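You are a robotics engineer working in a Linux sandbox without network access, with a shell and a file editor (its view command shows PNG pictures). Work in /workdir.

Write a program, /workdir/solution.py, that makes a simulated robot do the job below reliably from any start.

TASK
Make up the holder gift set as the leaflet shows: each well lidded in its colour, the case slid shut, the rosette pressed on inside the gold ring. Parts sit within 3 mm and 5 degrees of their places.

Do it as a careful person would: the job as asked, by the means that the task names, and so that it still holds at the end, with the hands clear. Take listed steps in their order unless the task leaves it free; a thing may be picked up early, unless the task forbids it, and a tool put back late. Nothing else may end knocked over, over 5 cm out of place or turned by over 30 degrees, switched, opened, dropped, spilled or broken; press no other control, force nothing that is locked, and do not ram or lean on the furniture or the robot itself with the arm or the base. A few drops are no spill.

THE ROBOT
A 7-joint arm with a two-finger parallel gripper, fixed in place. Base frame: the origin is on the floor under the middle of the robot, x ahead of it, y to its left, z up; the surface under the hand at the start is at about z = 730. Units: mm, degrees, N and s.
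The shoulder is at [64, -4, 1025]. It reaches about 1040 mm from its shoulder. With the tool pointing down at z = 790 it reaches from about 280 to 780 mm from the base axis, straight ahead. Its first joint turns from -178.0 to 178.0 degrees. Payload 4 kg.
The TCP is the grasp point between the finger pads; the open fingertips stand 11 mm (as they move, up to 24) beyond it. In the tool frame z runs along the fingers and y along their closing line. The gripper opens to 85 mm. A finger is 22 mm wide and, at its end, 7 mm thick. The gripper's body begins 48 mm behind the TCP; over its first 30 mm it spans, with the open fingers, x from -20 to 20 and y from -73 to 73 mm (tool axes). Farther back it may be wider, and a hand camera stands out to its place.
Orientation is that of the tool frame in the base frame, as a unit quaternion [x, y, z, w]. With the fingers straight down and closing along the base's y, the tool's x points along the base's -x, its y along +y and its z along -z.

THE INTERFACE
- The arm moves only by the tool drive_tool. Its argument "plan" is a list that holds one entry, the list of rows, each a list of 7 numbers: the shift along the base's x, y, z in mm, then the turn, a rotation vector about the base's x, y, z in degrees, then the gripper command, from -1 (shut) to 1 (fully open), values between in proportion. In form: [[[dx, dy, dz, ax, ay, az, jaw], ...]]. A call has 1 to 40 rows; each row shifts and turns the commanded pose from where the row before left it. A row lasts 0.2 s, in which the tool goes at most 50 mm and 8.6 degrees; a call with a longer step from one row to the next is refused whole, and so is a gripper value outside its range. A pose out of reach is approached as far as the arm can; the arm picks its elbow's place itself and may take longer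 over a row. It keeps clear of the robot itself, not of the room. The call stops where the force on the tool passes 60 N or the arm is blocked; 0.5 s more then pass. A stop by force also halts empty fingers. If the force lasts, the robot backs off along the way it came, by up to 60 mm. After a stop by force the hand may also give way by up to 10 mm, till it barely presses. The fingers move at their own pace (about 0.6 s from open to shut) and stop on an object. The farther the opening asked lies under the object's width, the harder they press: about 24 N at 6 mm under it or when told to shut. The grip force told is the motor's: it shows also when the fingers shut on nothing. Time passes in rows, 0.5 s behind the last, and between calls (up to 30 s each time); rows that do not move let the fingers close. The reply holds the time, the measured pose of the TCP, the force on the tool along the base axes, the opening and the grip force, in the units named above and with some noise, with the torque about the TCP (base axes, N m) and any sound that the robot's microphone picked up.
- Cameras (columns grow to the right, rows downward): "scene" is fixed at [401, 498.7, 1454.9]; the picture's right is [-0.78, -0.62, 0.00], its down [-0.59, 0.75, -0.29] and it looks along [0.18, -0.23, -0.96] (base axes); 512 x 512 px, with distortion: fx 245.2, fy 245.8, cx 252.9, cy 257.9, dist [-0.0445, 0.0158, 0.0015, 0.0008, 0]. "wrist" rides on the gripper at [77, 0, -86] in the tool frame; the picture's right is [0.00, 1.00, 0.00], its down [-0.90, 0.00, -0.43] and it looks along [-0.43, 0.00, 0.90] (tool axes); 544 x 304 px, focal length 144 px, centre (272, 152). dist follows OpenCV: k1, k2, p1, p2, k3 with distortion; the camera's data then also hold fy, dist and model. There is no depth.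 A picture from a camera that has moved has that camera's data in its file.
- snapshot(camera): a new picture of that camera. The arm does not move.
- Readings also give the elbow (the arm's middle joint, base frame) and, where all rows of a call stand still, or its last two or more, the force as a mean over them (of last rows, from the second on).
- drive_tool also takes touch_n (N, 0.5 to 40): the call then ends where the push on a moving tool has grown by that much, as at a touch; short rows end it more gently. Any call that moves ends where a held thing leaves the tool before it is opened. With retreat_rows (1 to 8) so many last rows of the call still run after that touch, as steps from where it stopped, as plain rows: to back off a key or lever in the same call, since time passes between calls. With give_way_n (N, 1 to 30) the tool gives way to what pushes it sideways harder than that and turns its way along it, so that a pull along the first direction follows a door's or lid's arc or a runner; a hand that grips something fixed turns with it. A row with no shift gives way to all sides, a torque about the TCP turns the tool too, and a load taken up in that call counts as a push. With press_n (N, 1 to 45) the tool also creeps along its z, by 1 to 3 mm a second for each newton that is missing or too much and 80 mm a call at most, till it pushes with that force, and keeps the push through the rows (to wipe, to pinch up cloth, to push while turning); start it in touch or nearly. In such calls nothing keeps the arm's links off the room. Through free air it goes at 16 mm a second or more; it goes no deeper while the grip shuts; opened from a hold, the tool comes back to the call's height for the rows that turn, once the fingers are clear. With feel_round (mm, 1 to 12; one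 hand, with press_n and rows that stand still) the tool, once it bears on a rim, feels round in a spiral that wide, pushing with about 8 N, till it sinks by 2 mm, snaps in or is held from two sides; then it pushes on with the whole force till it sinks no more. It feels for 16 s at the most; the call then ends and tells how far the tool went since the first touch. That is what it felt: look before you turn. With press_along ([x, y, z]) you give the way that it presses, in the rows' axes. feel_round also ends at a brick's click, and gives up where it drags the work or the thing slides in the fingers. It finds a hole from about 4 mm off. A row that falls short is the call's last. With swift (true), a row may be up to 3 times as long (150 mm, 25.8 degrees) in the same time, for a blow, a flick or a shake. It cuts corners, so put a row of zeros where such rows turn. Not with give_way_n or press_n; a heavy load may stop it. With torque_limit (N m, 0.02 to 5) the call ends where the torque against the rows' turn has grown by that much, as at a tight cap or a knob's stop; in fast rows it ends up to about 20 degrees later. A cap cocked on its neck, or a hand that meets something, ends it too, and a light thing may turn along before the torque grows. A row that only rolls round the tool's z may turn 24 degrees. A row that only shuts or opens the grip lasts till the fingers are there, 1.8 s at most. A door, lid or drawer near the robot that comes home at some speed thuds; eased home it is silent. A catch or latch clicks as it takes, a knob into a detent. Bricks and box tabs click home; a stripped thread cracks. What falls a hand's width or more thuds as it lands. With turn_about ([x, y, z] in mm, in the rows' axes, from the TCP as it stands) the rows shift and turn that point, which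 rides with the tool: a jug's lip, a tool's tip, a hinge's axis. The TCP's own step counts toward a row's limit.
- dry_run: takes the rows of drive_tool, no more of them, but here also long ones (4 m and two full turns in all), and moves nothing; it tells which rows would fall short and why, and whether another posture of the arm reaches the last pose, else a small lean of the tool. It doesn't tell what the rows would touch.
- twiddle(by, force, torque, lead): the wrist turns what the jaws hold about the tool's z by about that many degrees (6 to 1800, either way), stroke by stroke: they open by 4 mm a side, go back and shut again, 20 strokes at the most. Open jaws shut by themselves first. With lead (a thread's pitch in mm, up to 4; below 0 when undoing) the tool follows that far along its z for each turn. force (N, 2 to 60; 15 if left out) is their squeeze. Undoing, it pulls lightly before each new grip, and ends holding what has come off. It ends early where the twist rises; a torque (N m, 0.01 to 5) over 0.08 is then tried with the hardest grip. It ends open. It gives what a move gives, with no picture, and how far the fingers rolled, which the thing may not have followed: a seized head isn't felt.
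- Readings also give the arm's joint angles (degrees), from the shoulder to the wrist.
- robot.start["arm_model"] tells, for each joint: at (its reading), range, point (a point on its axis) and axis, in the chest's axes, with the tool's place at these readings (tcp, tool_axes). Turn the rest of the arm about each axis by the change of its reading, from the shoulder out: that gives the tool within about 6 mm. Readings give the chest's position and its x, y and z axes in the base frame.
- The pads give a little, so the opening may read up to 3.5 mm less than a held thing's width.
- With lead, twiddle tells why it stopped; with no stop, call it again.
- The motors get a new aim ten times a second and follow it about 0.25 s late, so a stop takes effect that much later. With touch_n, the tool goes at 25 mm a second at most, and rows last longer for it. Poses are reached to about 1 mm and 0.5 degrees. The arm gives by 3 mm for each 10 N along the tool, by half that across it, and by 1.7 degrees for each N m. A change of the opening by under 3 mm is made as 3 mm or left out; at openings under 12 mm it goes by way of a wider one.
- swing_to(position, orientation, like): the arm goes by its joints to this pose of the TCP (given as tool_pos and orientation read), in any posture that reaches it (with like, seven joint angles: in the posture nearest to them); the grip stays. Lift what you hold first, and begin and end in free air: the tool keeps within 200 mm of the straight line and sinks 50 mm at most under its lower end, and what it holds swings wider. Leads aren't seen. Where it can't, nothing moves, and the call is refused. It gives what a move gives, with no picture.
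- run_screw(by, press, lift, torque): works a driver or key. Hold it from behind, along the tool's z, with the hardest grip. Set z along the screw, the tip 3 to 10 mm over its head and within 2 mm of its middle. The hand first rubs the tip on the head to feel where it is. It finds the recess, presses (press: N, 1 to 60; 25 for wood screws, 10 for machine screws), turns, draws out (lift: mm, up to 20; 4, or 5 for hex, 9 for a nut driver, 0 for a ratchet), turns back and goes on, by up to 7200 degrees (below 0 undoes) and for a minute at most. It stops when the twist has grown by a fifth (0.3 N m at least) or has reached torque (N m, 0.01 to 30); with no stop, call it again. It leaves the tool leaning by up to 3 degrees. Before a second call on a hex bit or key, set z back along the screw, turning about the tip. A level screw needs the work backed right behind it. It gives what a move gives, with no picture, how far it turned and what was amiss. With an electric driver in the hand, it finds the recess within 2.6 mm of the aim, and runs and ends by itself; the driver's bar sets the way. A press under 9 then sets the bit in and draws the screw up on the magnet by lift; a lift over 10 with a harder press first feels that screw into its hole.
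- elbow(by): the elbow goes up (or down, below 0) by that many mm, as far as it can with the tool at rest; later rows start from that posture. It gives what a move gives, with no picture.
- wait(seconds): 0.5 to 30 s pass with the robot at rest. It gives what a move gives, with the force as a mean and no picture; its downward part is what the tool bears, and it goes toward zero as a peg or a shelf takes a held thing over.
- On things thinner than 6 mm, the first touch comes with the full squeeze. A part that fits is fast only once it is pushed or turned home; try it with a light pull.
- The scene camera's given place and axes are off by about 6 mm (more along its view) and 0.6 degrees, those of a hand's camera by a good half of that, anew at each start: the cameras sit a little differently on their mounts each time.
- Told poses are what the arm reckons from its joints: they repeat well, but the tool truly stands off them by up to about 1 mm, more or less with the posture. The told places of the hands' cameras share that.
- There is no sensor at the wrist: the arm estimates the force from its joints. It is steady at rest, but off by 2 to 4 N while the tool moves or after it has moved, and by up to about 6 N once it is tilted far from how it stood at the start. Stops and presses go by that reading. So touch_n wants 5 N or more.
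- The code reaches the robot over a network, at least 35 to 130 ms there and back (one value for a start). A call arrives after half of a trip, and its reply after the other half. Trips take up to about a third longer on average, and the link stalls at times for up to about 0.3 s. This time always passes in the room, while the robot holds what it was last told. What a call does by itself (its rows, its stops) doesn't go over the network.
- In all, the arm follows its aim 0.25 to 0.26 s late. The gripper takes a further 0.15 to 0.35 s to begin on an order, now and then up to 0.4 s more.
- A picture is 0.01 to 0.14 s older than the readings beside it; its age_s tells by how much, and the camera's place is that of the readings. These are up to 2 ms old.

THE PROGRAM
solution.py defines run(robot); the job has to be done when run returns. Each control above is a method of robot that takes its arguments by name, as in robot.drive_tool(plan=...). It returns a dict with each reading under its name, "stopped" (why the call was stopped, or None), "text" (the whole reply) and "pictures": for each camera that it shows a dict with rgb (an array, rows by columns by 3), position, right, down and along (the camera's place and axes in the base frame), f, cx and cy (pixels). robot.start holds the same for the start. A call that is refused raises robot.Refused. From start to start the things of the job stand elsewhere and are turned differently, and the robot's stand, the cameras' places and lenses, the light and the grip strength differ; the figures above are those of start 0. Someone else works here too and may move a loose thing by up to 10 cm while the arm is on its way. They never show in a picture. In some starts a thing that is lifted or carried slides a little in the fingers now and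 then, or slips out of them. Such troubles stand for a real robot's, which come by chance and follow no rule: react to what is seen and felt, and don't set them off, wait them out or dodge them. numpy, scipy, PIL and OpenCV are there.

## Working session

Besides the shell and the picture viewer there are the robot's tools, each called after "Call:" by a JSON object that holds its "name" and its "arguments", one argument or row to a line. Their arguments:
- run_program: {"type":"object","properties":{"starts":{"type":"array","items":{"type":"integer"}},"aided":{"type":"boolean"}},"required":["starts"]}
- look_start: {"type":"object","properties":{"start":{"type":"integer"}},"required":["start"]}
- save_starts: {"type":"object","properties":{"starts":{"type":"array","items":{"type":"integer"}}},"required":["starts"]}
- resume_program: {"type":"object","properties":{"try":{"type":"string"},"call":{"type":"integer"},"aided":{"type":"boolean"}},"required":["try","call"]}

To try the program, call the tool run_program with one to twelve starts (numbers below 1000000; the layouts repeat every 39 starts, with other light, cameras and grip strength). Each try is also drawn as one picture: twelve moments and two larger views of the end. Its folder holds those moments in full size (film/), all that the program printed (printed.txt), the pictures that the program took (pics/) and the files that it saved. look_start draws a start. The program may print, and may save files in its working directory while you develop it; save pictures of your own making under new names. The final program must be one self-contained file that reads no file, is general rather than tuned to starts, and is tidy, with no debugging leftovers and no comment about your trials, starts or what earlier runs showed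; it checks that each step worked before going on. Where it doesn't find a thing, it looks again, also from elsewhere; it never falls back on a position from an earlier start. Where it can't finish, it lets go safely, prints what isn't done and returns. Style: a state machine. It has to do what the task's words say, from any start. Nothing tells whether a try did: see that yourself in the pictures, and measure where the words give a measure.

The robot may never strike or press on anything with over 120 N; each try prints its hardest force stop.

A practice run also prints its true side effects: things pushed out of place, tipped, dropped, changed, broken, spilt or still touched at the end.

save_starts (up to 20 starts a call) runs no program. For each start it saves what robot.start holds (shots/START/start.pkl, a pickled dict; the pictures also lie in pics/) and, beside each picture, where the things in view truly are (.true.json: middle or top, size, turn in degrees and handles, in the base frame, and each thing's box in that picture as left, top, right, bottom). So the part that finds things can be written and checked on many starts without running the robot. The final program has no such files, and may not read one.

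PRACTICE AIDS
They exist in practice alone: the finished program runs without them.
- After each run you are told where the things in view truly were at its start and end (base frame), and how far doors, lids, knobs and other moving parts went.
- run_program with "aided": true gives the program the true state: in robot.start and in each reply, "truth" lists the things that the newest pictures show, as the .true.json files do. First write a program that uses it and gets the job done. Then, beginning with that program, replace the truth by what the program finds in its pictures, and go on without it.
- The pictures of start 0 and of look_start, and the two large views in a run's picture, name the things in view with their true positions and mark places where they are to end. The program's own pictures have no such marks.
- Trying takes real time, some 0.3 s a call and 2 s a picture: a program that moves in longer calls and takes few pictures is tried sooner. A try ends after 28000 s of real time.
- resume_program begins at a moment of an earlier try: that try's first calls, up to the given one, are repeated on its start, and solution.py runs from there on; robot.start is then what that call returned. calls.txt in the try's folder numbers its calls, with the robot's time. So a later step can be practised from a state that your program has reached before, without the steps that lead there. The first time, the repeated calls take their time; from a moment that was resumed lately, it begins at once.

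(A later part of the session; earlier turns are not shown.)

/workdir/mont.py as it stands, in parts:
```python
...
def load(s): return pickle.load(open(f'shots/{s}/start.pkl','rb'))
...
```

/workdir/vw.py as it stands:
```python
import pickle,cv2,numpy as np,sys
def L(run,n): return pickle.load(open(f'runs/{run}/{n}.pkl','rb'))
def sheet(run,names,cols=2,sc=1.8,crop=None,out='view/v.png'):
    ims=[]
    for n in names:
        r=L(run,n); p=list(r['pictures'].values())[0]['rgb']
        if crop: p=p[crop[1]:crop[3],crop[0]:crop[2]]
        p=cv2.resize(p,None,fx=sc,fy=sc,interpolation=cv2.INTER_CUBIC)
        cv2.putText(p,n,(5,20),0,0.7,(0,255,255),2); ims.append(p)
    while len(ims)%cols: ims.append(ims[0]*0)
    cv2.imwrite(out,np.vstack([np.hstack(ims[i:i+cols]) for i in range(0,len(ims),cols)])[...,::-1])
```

View /workdir/view/v.png

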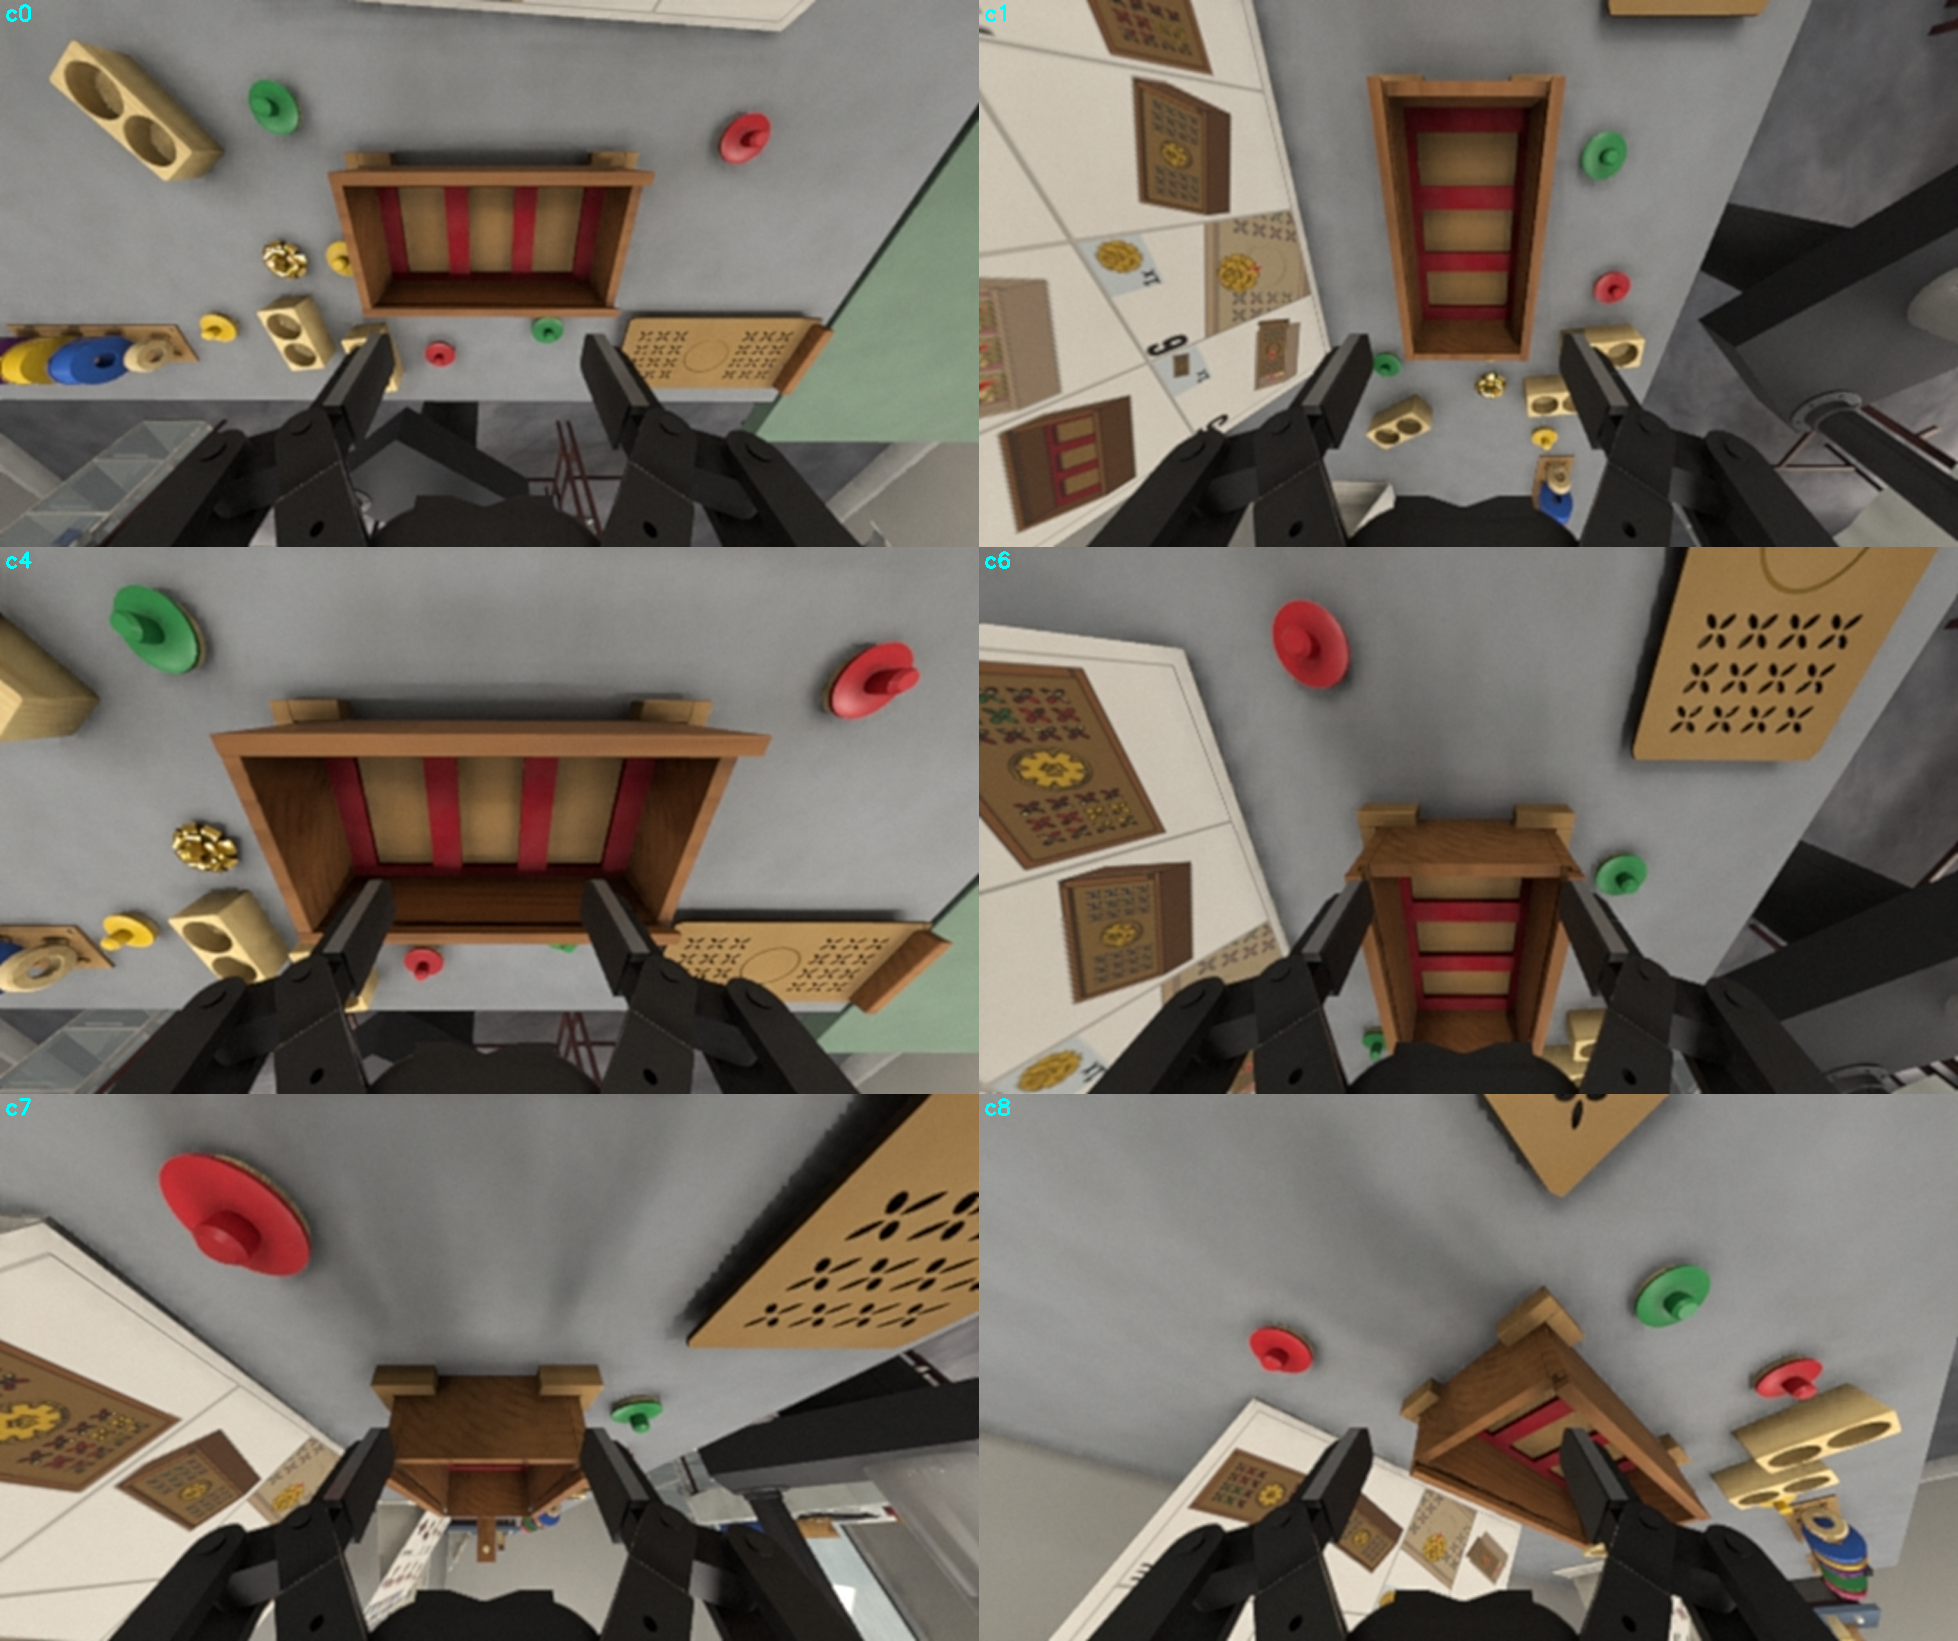

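View /workdir/view/v2.png

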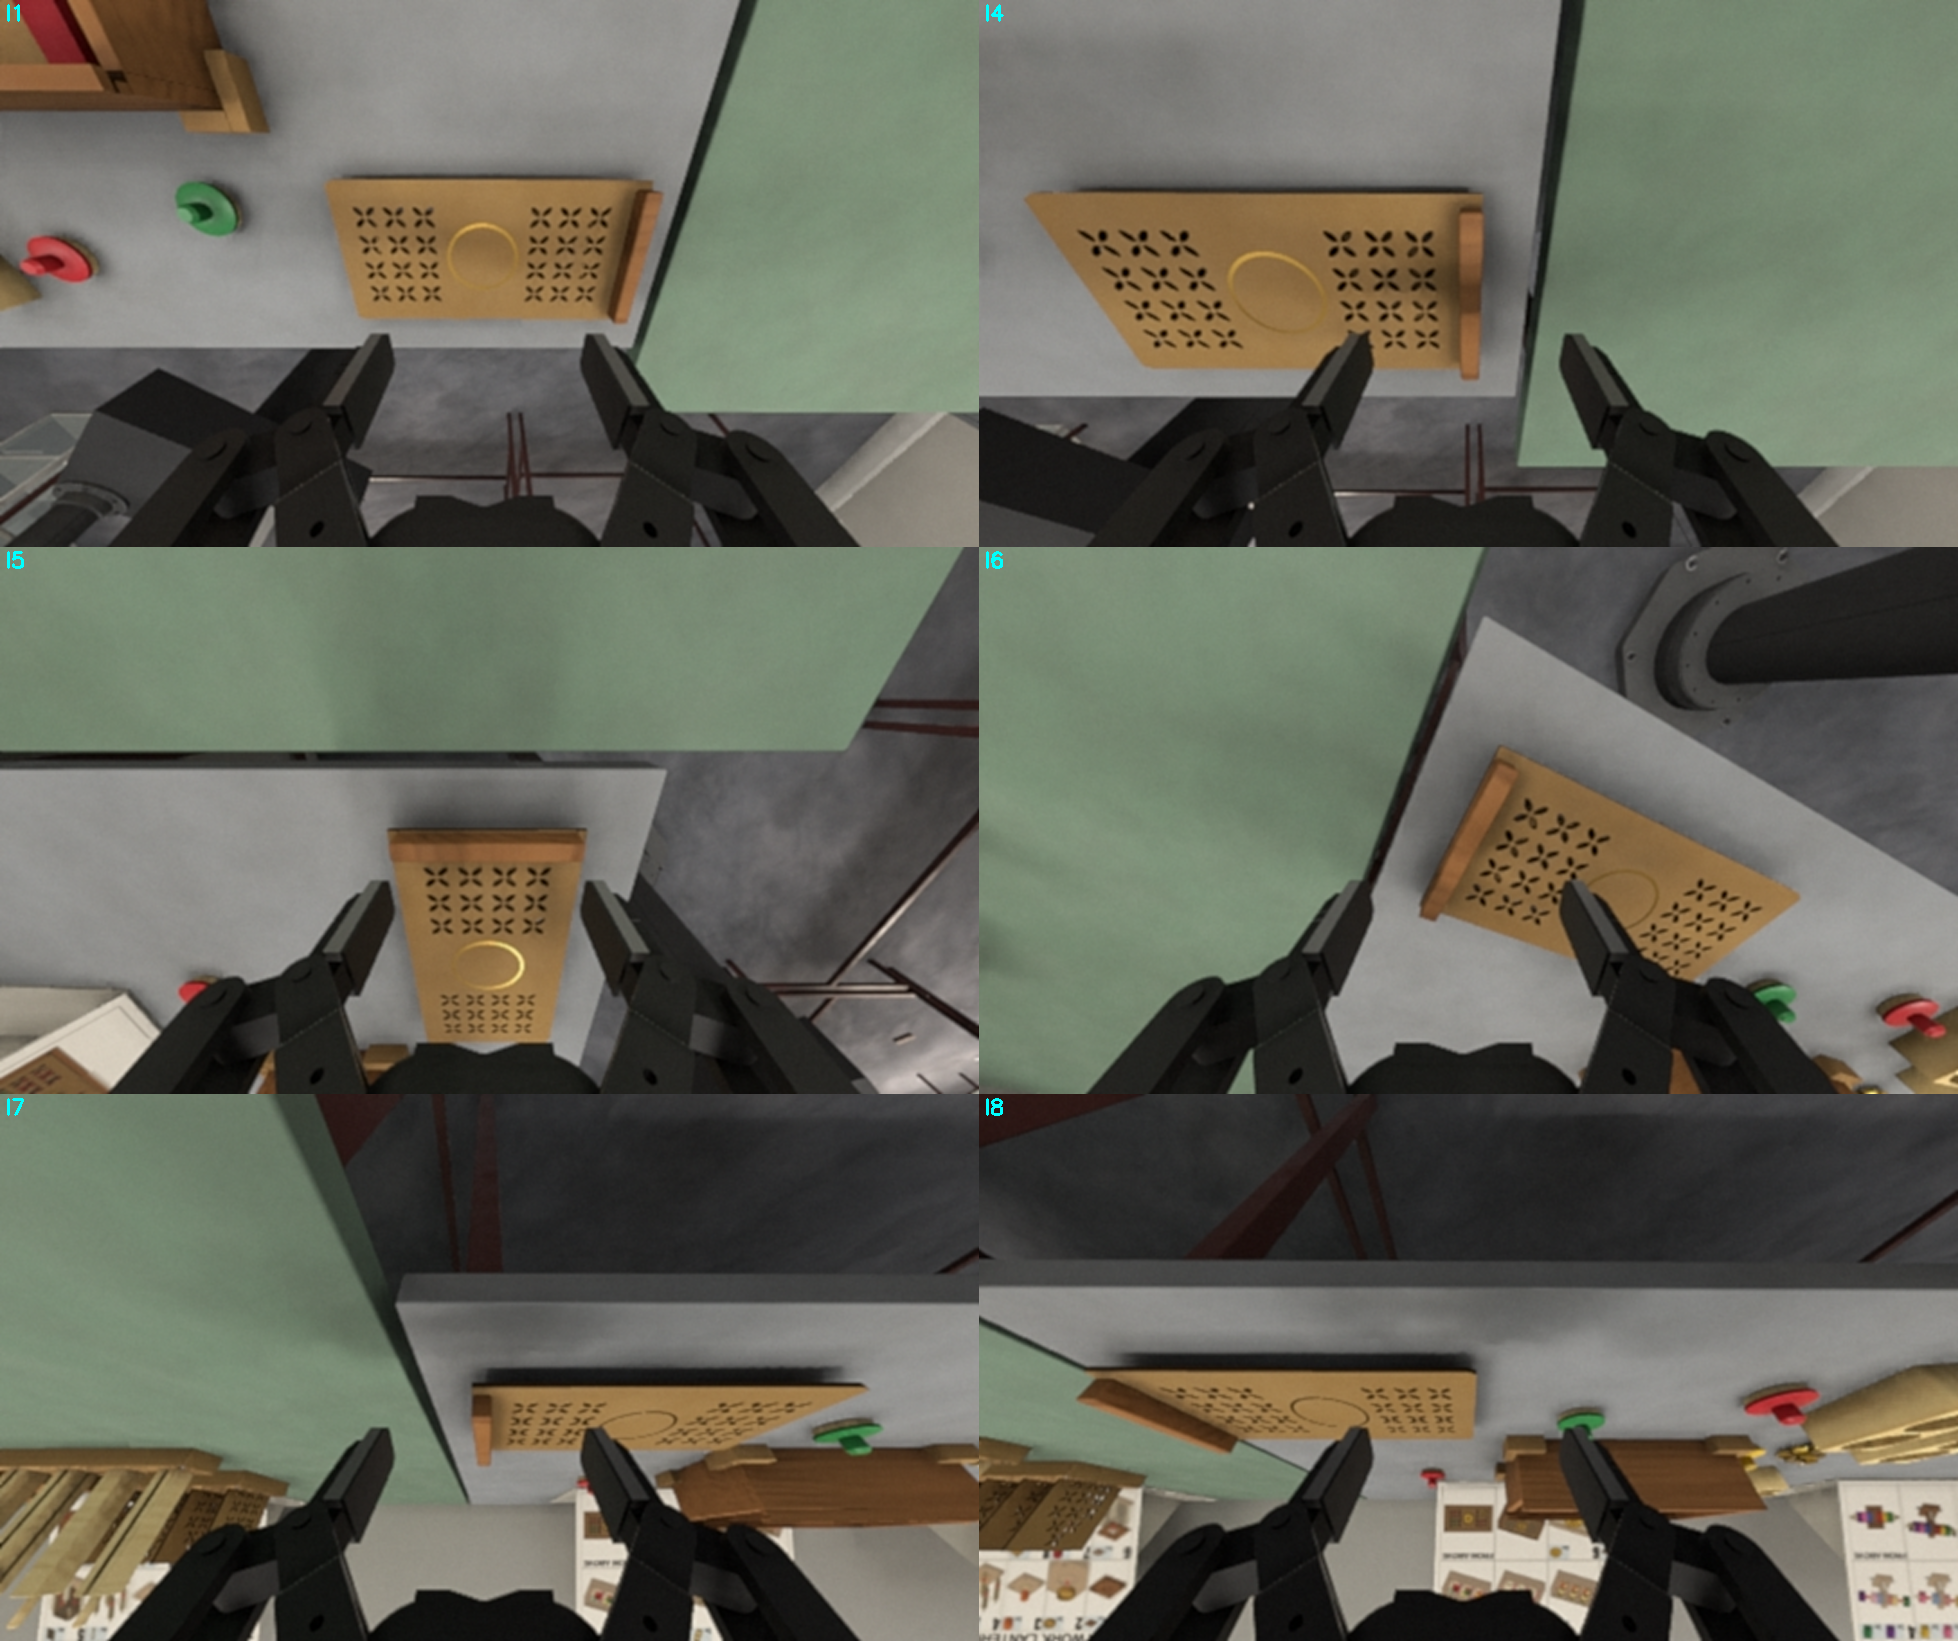

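```bash
cd /workdir; python3 -c "
from vw import *
sheet('006_start13',['p0','p1','p2','p3','p4','p5'],cols=3,sc=3,crop=(170,40,380,230))
a=L('006_start13','l1')['pictures']['wrist']['rgb'][0:80,0:160]
b=L('006_start13','c8')['pictures']['wrist']['rgb'][120:220,230:390]
c=L('006_start13','c6')['pictures']['wrist']['rgb'][130:210,190:350]
d=L('006_start13','c7')['pictures']['wrist']['rgb'][150:250,190:350]
f=lambda x:cv2.resize((255*(x/255.)**0.6).astype(np.uint8),None,fx=5.5,fy=5.5,interpolation=cv2.INTER_CUBIC)
cv2.imwrite('view/v2.png',np.hstack([np.vstack([f(a),f(b)]),np.vstack([f(c),f(d)])])[...,::-1])
"; head -c 1500 runs/006_start13/printed.txt
```

```text
t: 6.3
tool_pos: [450.5, 299.9, 1000.0]
orientation: [0.924, 0.382, 0.0, -0.001]
wrist_force: [0.7, -1.3, 0.4]
moment: [0.12, 0.27, 0.09]
gripper_width: 85.2
grasp_force: 0.1
joint angles: [33.1, 27.3, -6.6, 79.5, 3.0, 73.4, 5.0]
elbow: [224.0, 100.9, 1399.2]
chest position: [0.2, -0.0, 1024.9]
chest axes: [[1.0, 0.0, 0.0], [0.0, 1.0, 0.0], [0.0, 0.0, 1.0]]
go [525. 356. 930.] err [-0.2  0.4 -0.3] [-0.09  0.21  0.03] q [34.6, 43.2, -5.7, 64.2, 4.0, 73.0, 5.1] F [-0.6, -1.1, 1.0] 
go [525. 356. 930.] err [-0.6  0.  -0.1] [0.15 0.06 0.08] q [44.6, 42.9, 15.1, 65.3, -10.9, 73.0, -75.1] F [1.3, -2.0, 1.1] 
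go [525. 356. 930.] err [-0.4 -0.5  0.4] [-0.3  -0.12  0.44] q [24.7, 45.7, -27.5, 64.0, 20.3, 74.8, 85.2] F [0.7, -1.6, 0.4] 
go [525. 356. 840.] err [-0.6  0.1  0.4] [ 0.02 -0.26  0.23] q [24.8, 50.8, -25.8, 71.4, 22.6, 62.4, 82.7] F [-0.9, -0.6, 1.6] 
go [525. 356. 840.] err [-0.5  0.2  0.5] [-0.04  0.11  0.18] q [35.3, 48.2, -4.1, 71.6, 3.6, 60.4, 5.4] F [1.3, -2.3, 2.2] 
go [525. 356. 840.] err [-0.7 -0.1  0.3] [0.19 0.17 0.33] q [46.3, 48.5, 17.8, 72.4, -15.3, 61.4, -71.5] F [-0.7, -0.6, -0.2] 
go [616.9 264.1 836. ] err [-0.7  0.1 -0.3] [0.24 0.27 0.33] q [32.8, 52.8, 17.0, 63.8, -15.3, 65.6, -60.5] F [0.0, 1.4, 0.0] 
go [648.7 232.3 806. ] err [-0.2  0.5  0. ] [-0.03  0.1   0.23] q [11.1, 73.2, 5.1, 30.0, -28.7, 95.5, -51.6] F [-1.4, -2.9, -0.3] 
go [616.9 235.8 836. ] err [-0.7 -0.6  0.9] [ 0.19  0.1  -0.15] q [25.1, 48.7, 18.5, 75.2, -34.1, 58.8, -84.9] F [0.2, -1.8, 
```

View /workdir/view/v.png

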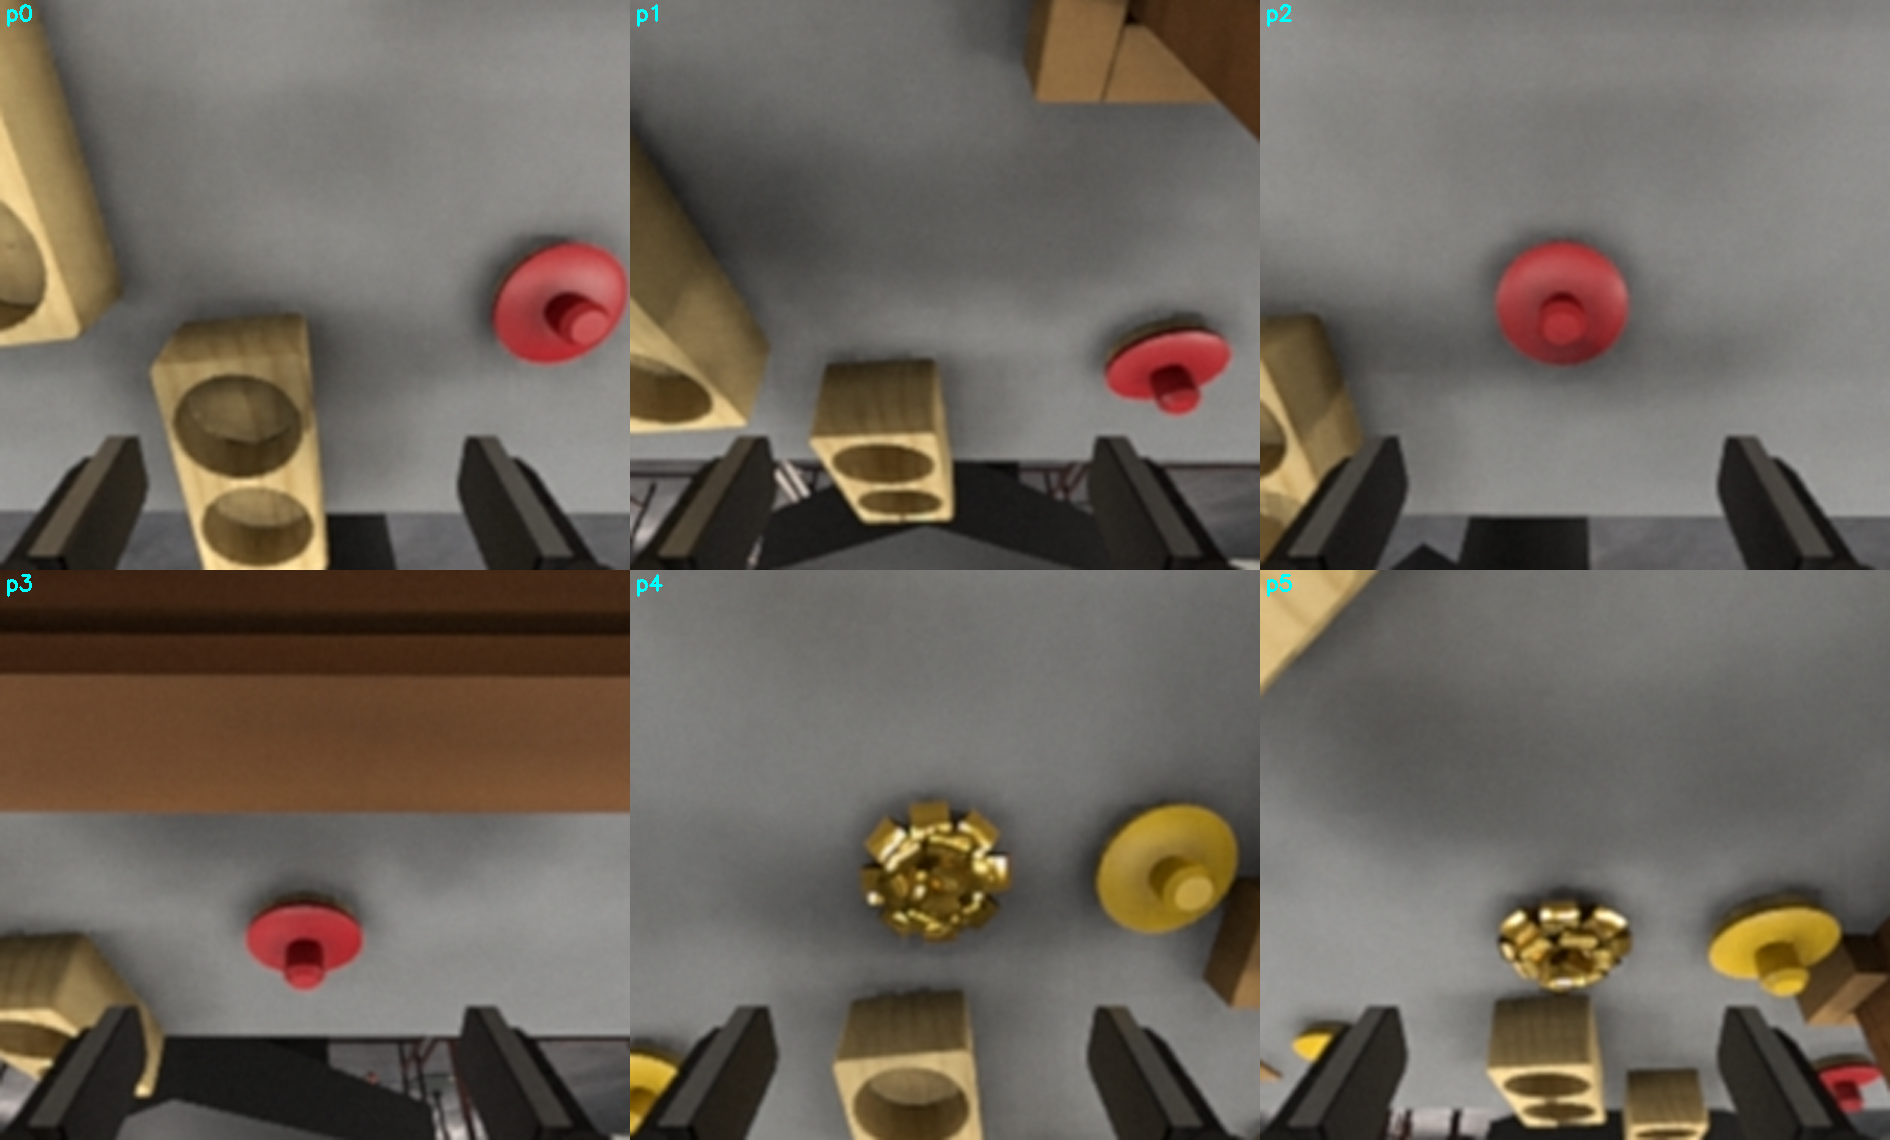

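View /workdir/view/v2.png

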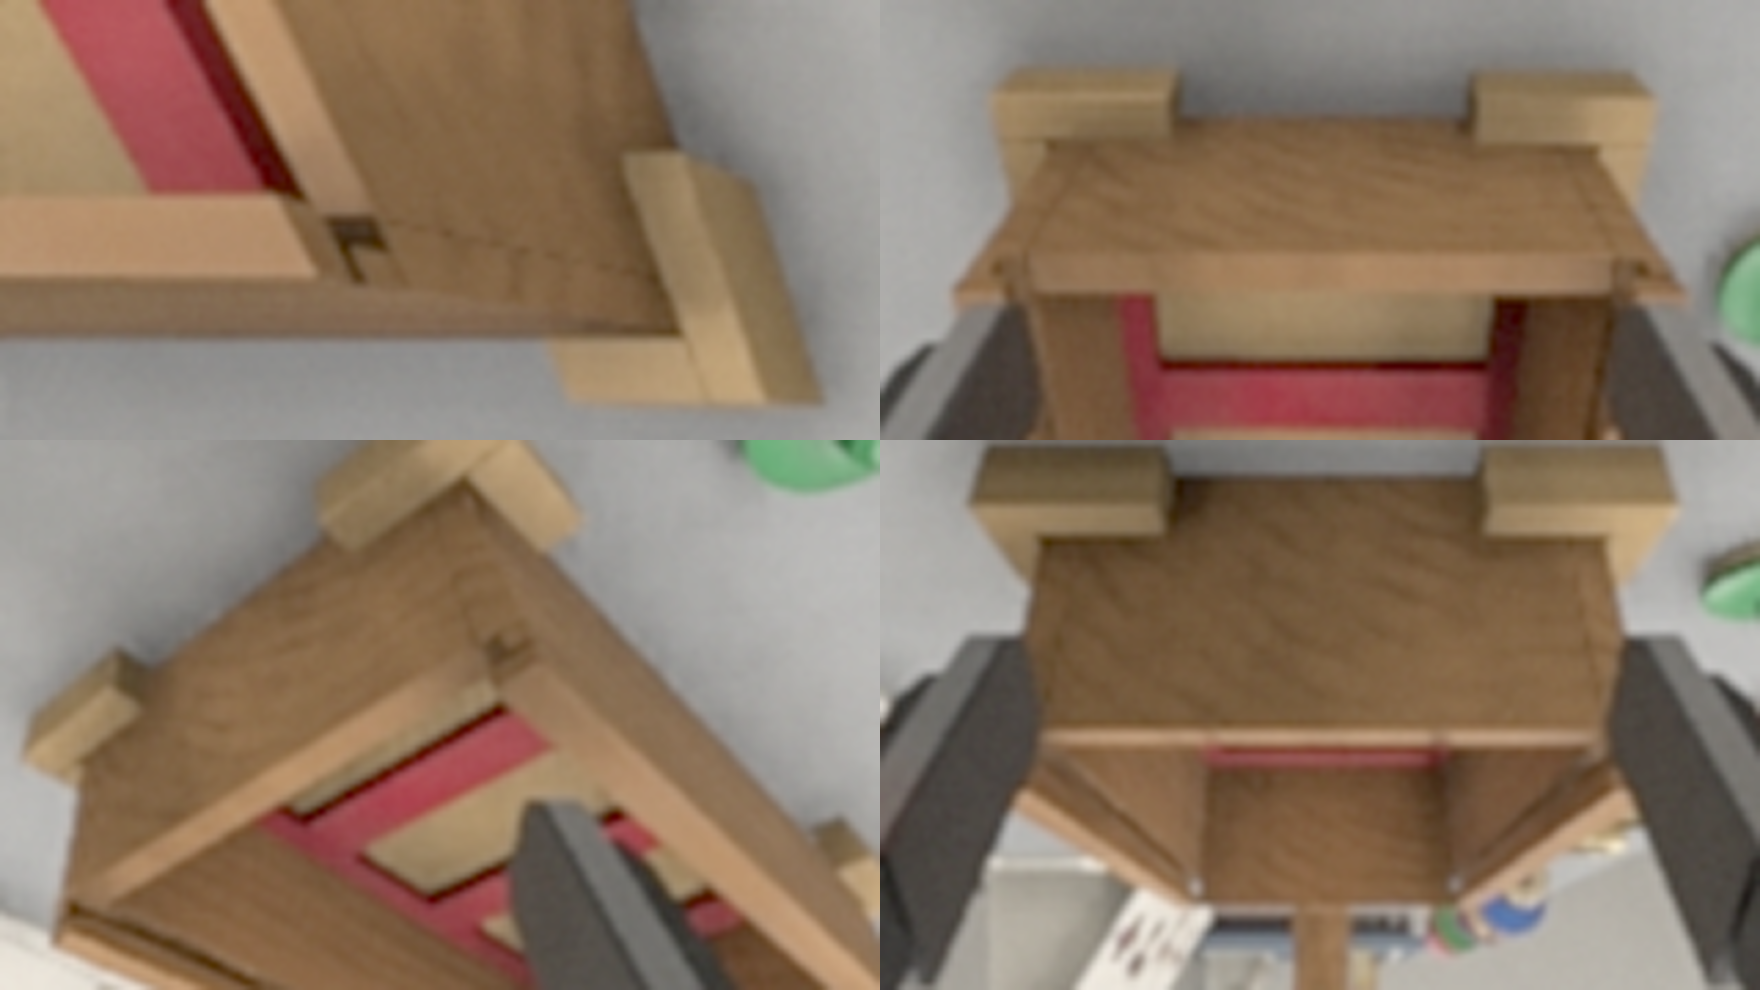

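```bash
cd /workdir; cat > geo.py <<'E'
import numpy as np, cv2, pickle
from scipy.spatial.transform import Rotation as Rot
from scipy.optimize import least_squares
U=np.array([1,-1,0])/2**.5; V=np.array([1,1,0])/2**.5; Z=np.array([0,0,1.])
class View:
    def __init__(s,p):
        s.rgb=p['rgb']; s.img=p['rgb'].astype(np.float32); s.pos=np.array(p['position'],float)
        s.R=Rot.from_matrix(np.array([p['right'],p['down'],p['along']],float).T).as_matrix(); s.f=p['f']; s.c=np.array([p['cx'],p['cy']])
    def pose(s,cal): return s.pos+s.R@cal[:3], s.R@Rot.from_rotvec(cal[3:6],degrees=True).as_matrix()
    def project(s,P,cal):
        o,R=s.pose(cal); q=(P-o)@R; d=np.maximum(q[...,2:],1e-3)
        return q[...,:2]/d*s.f*(1+(cal[6]/100 if len(cal)>6 else 0))+s.c-0.5
def getview(run,n): return View(pickle.load(open(f'runs/{run}/{n}.pkl','rb'))['pictures']['wrist'])
def ortho(v,o,ex,ey,xr,yr,res,cal=np.zeros(7),grid=10,gamma=0.7):
    xs=np.arange(xr[0],xr[1],res); ys=np.arange(yr[1],yr[0],-res)
    P=np.array(o)+xs[None,:,None]*ex+ys[:,None,None]*ey
    uv=v.project(P,cal).astype(np.float32)
    im=cv2.remap(v.rgb,uv[...,0],uv[...,1],cv2.INTER_CUBIC)
    im=(255*(im/255.)**gamma).astype(np.uint8)
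    if grid:
        for x in np.arange(np.ceil(xr[0]/grid)*grid,xr[1],grid):
            for y in np.arange(np.ceil(yr[0]/grid)*grid,yr[1],grid):
                cv2.circle(im,(int(round((x-xr[0])/res)),int(round((yr[1]-y)/res))),2 if (x==0 or y==0) else 1,(0,0,255) if (x%50 or y%50) else (0,255,255),-1)
    return im
E
python3 - <<'E'
from geo import *
run='006_start13'
c=np.array([525.4,355.7,0])
a=[ortho(getview(run,n),c+Z*z,U,V,(-140,140),(-80,80),0.3) for n,z in [('c4',803),('c4',742),('c5',803),('c5',742)]]
l=np.array([612,33,0])
a+=[ortho(getview(run,n),l+Z*z,U,V,(-140,140),(-80,80),0.3) for n,z in [('l1',746),('l4',746)]]
cv2.imwrite('view/v.png',np.vstack([np.hstack(a[i:i+2]) for i in (0,2,4)])[...,::-1])
E
```

```text
(no output)
```

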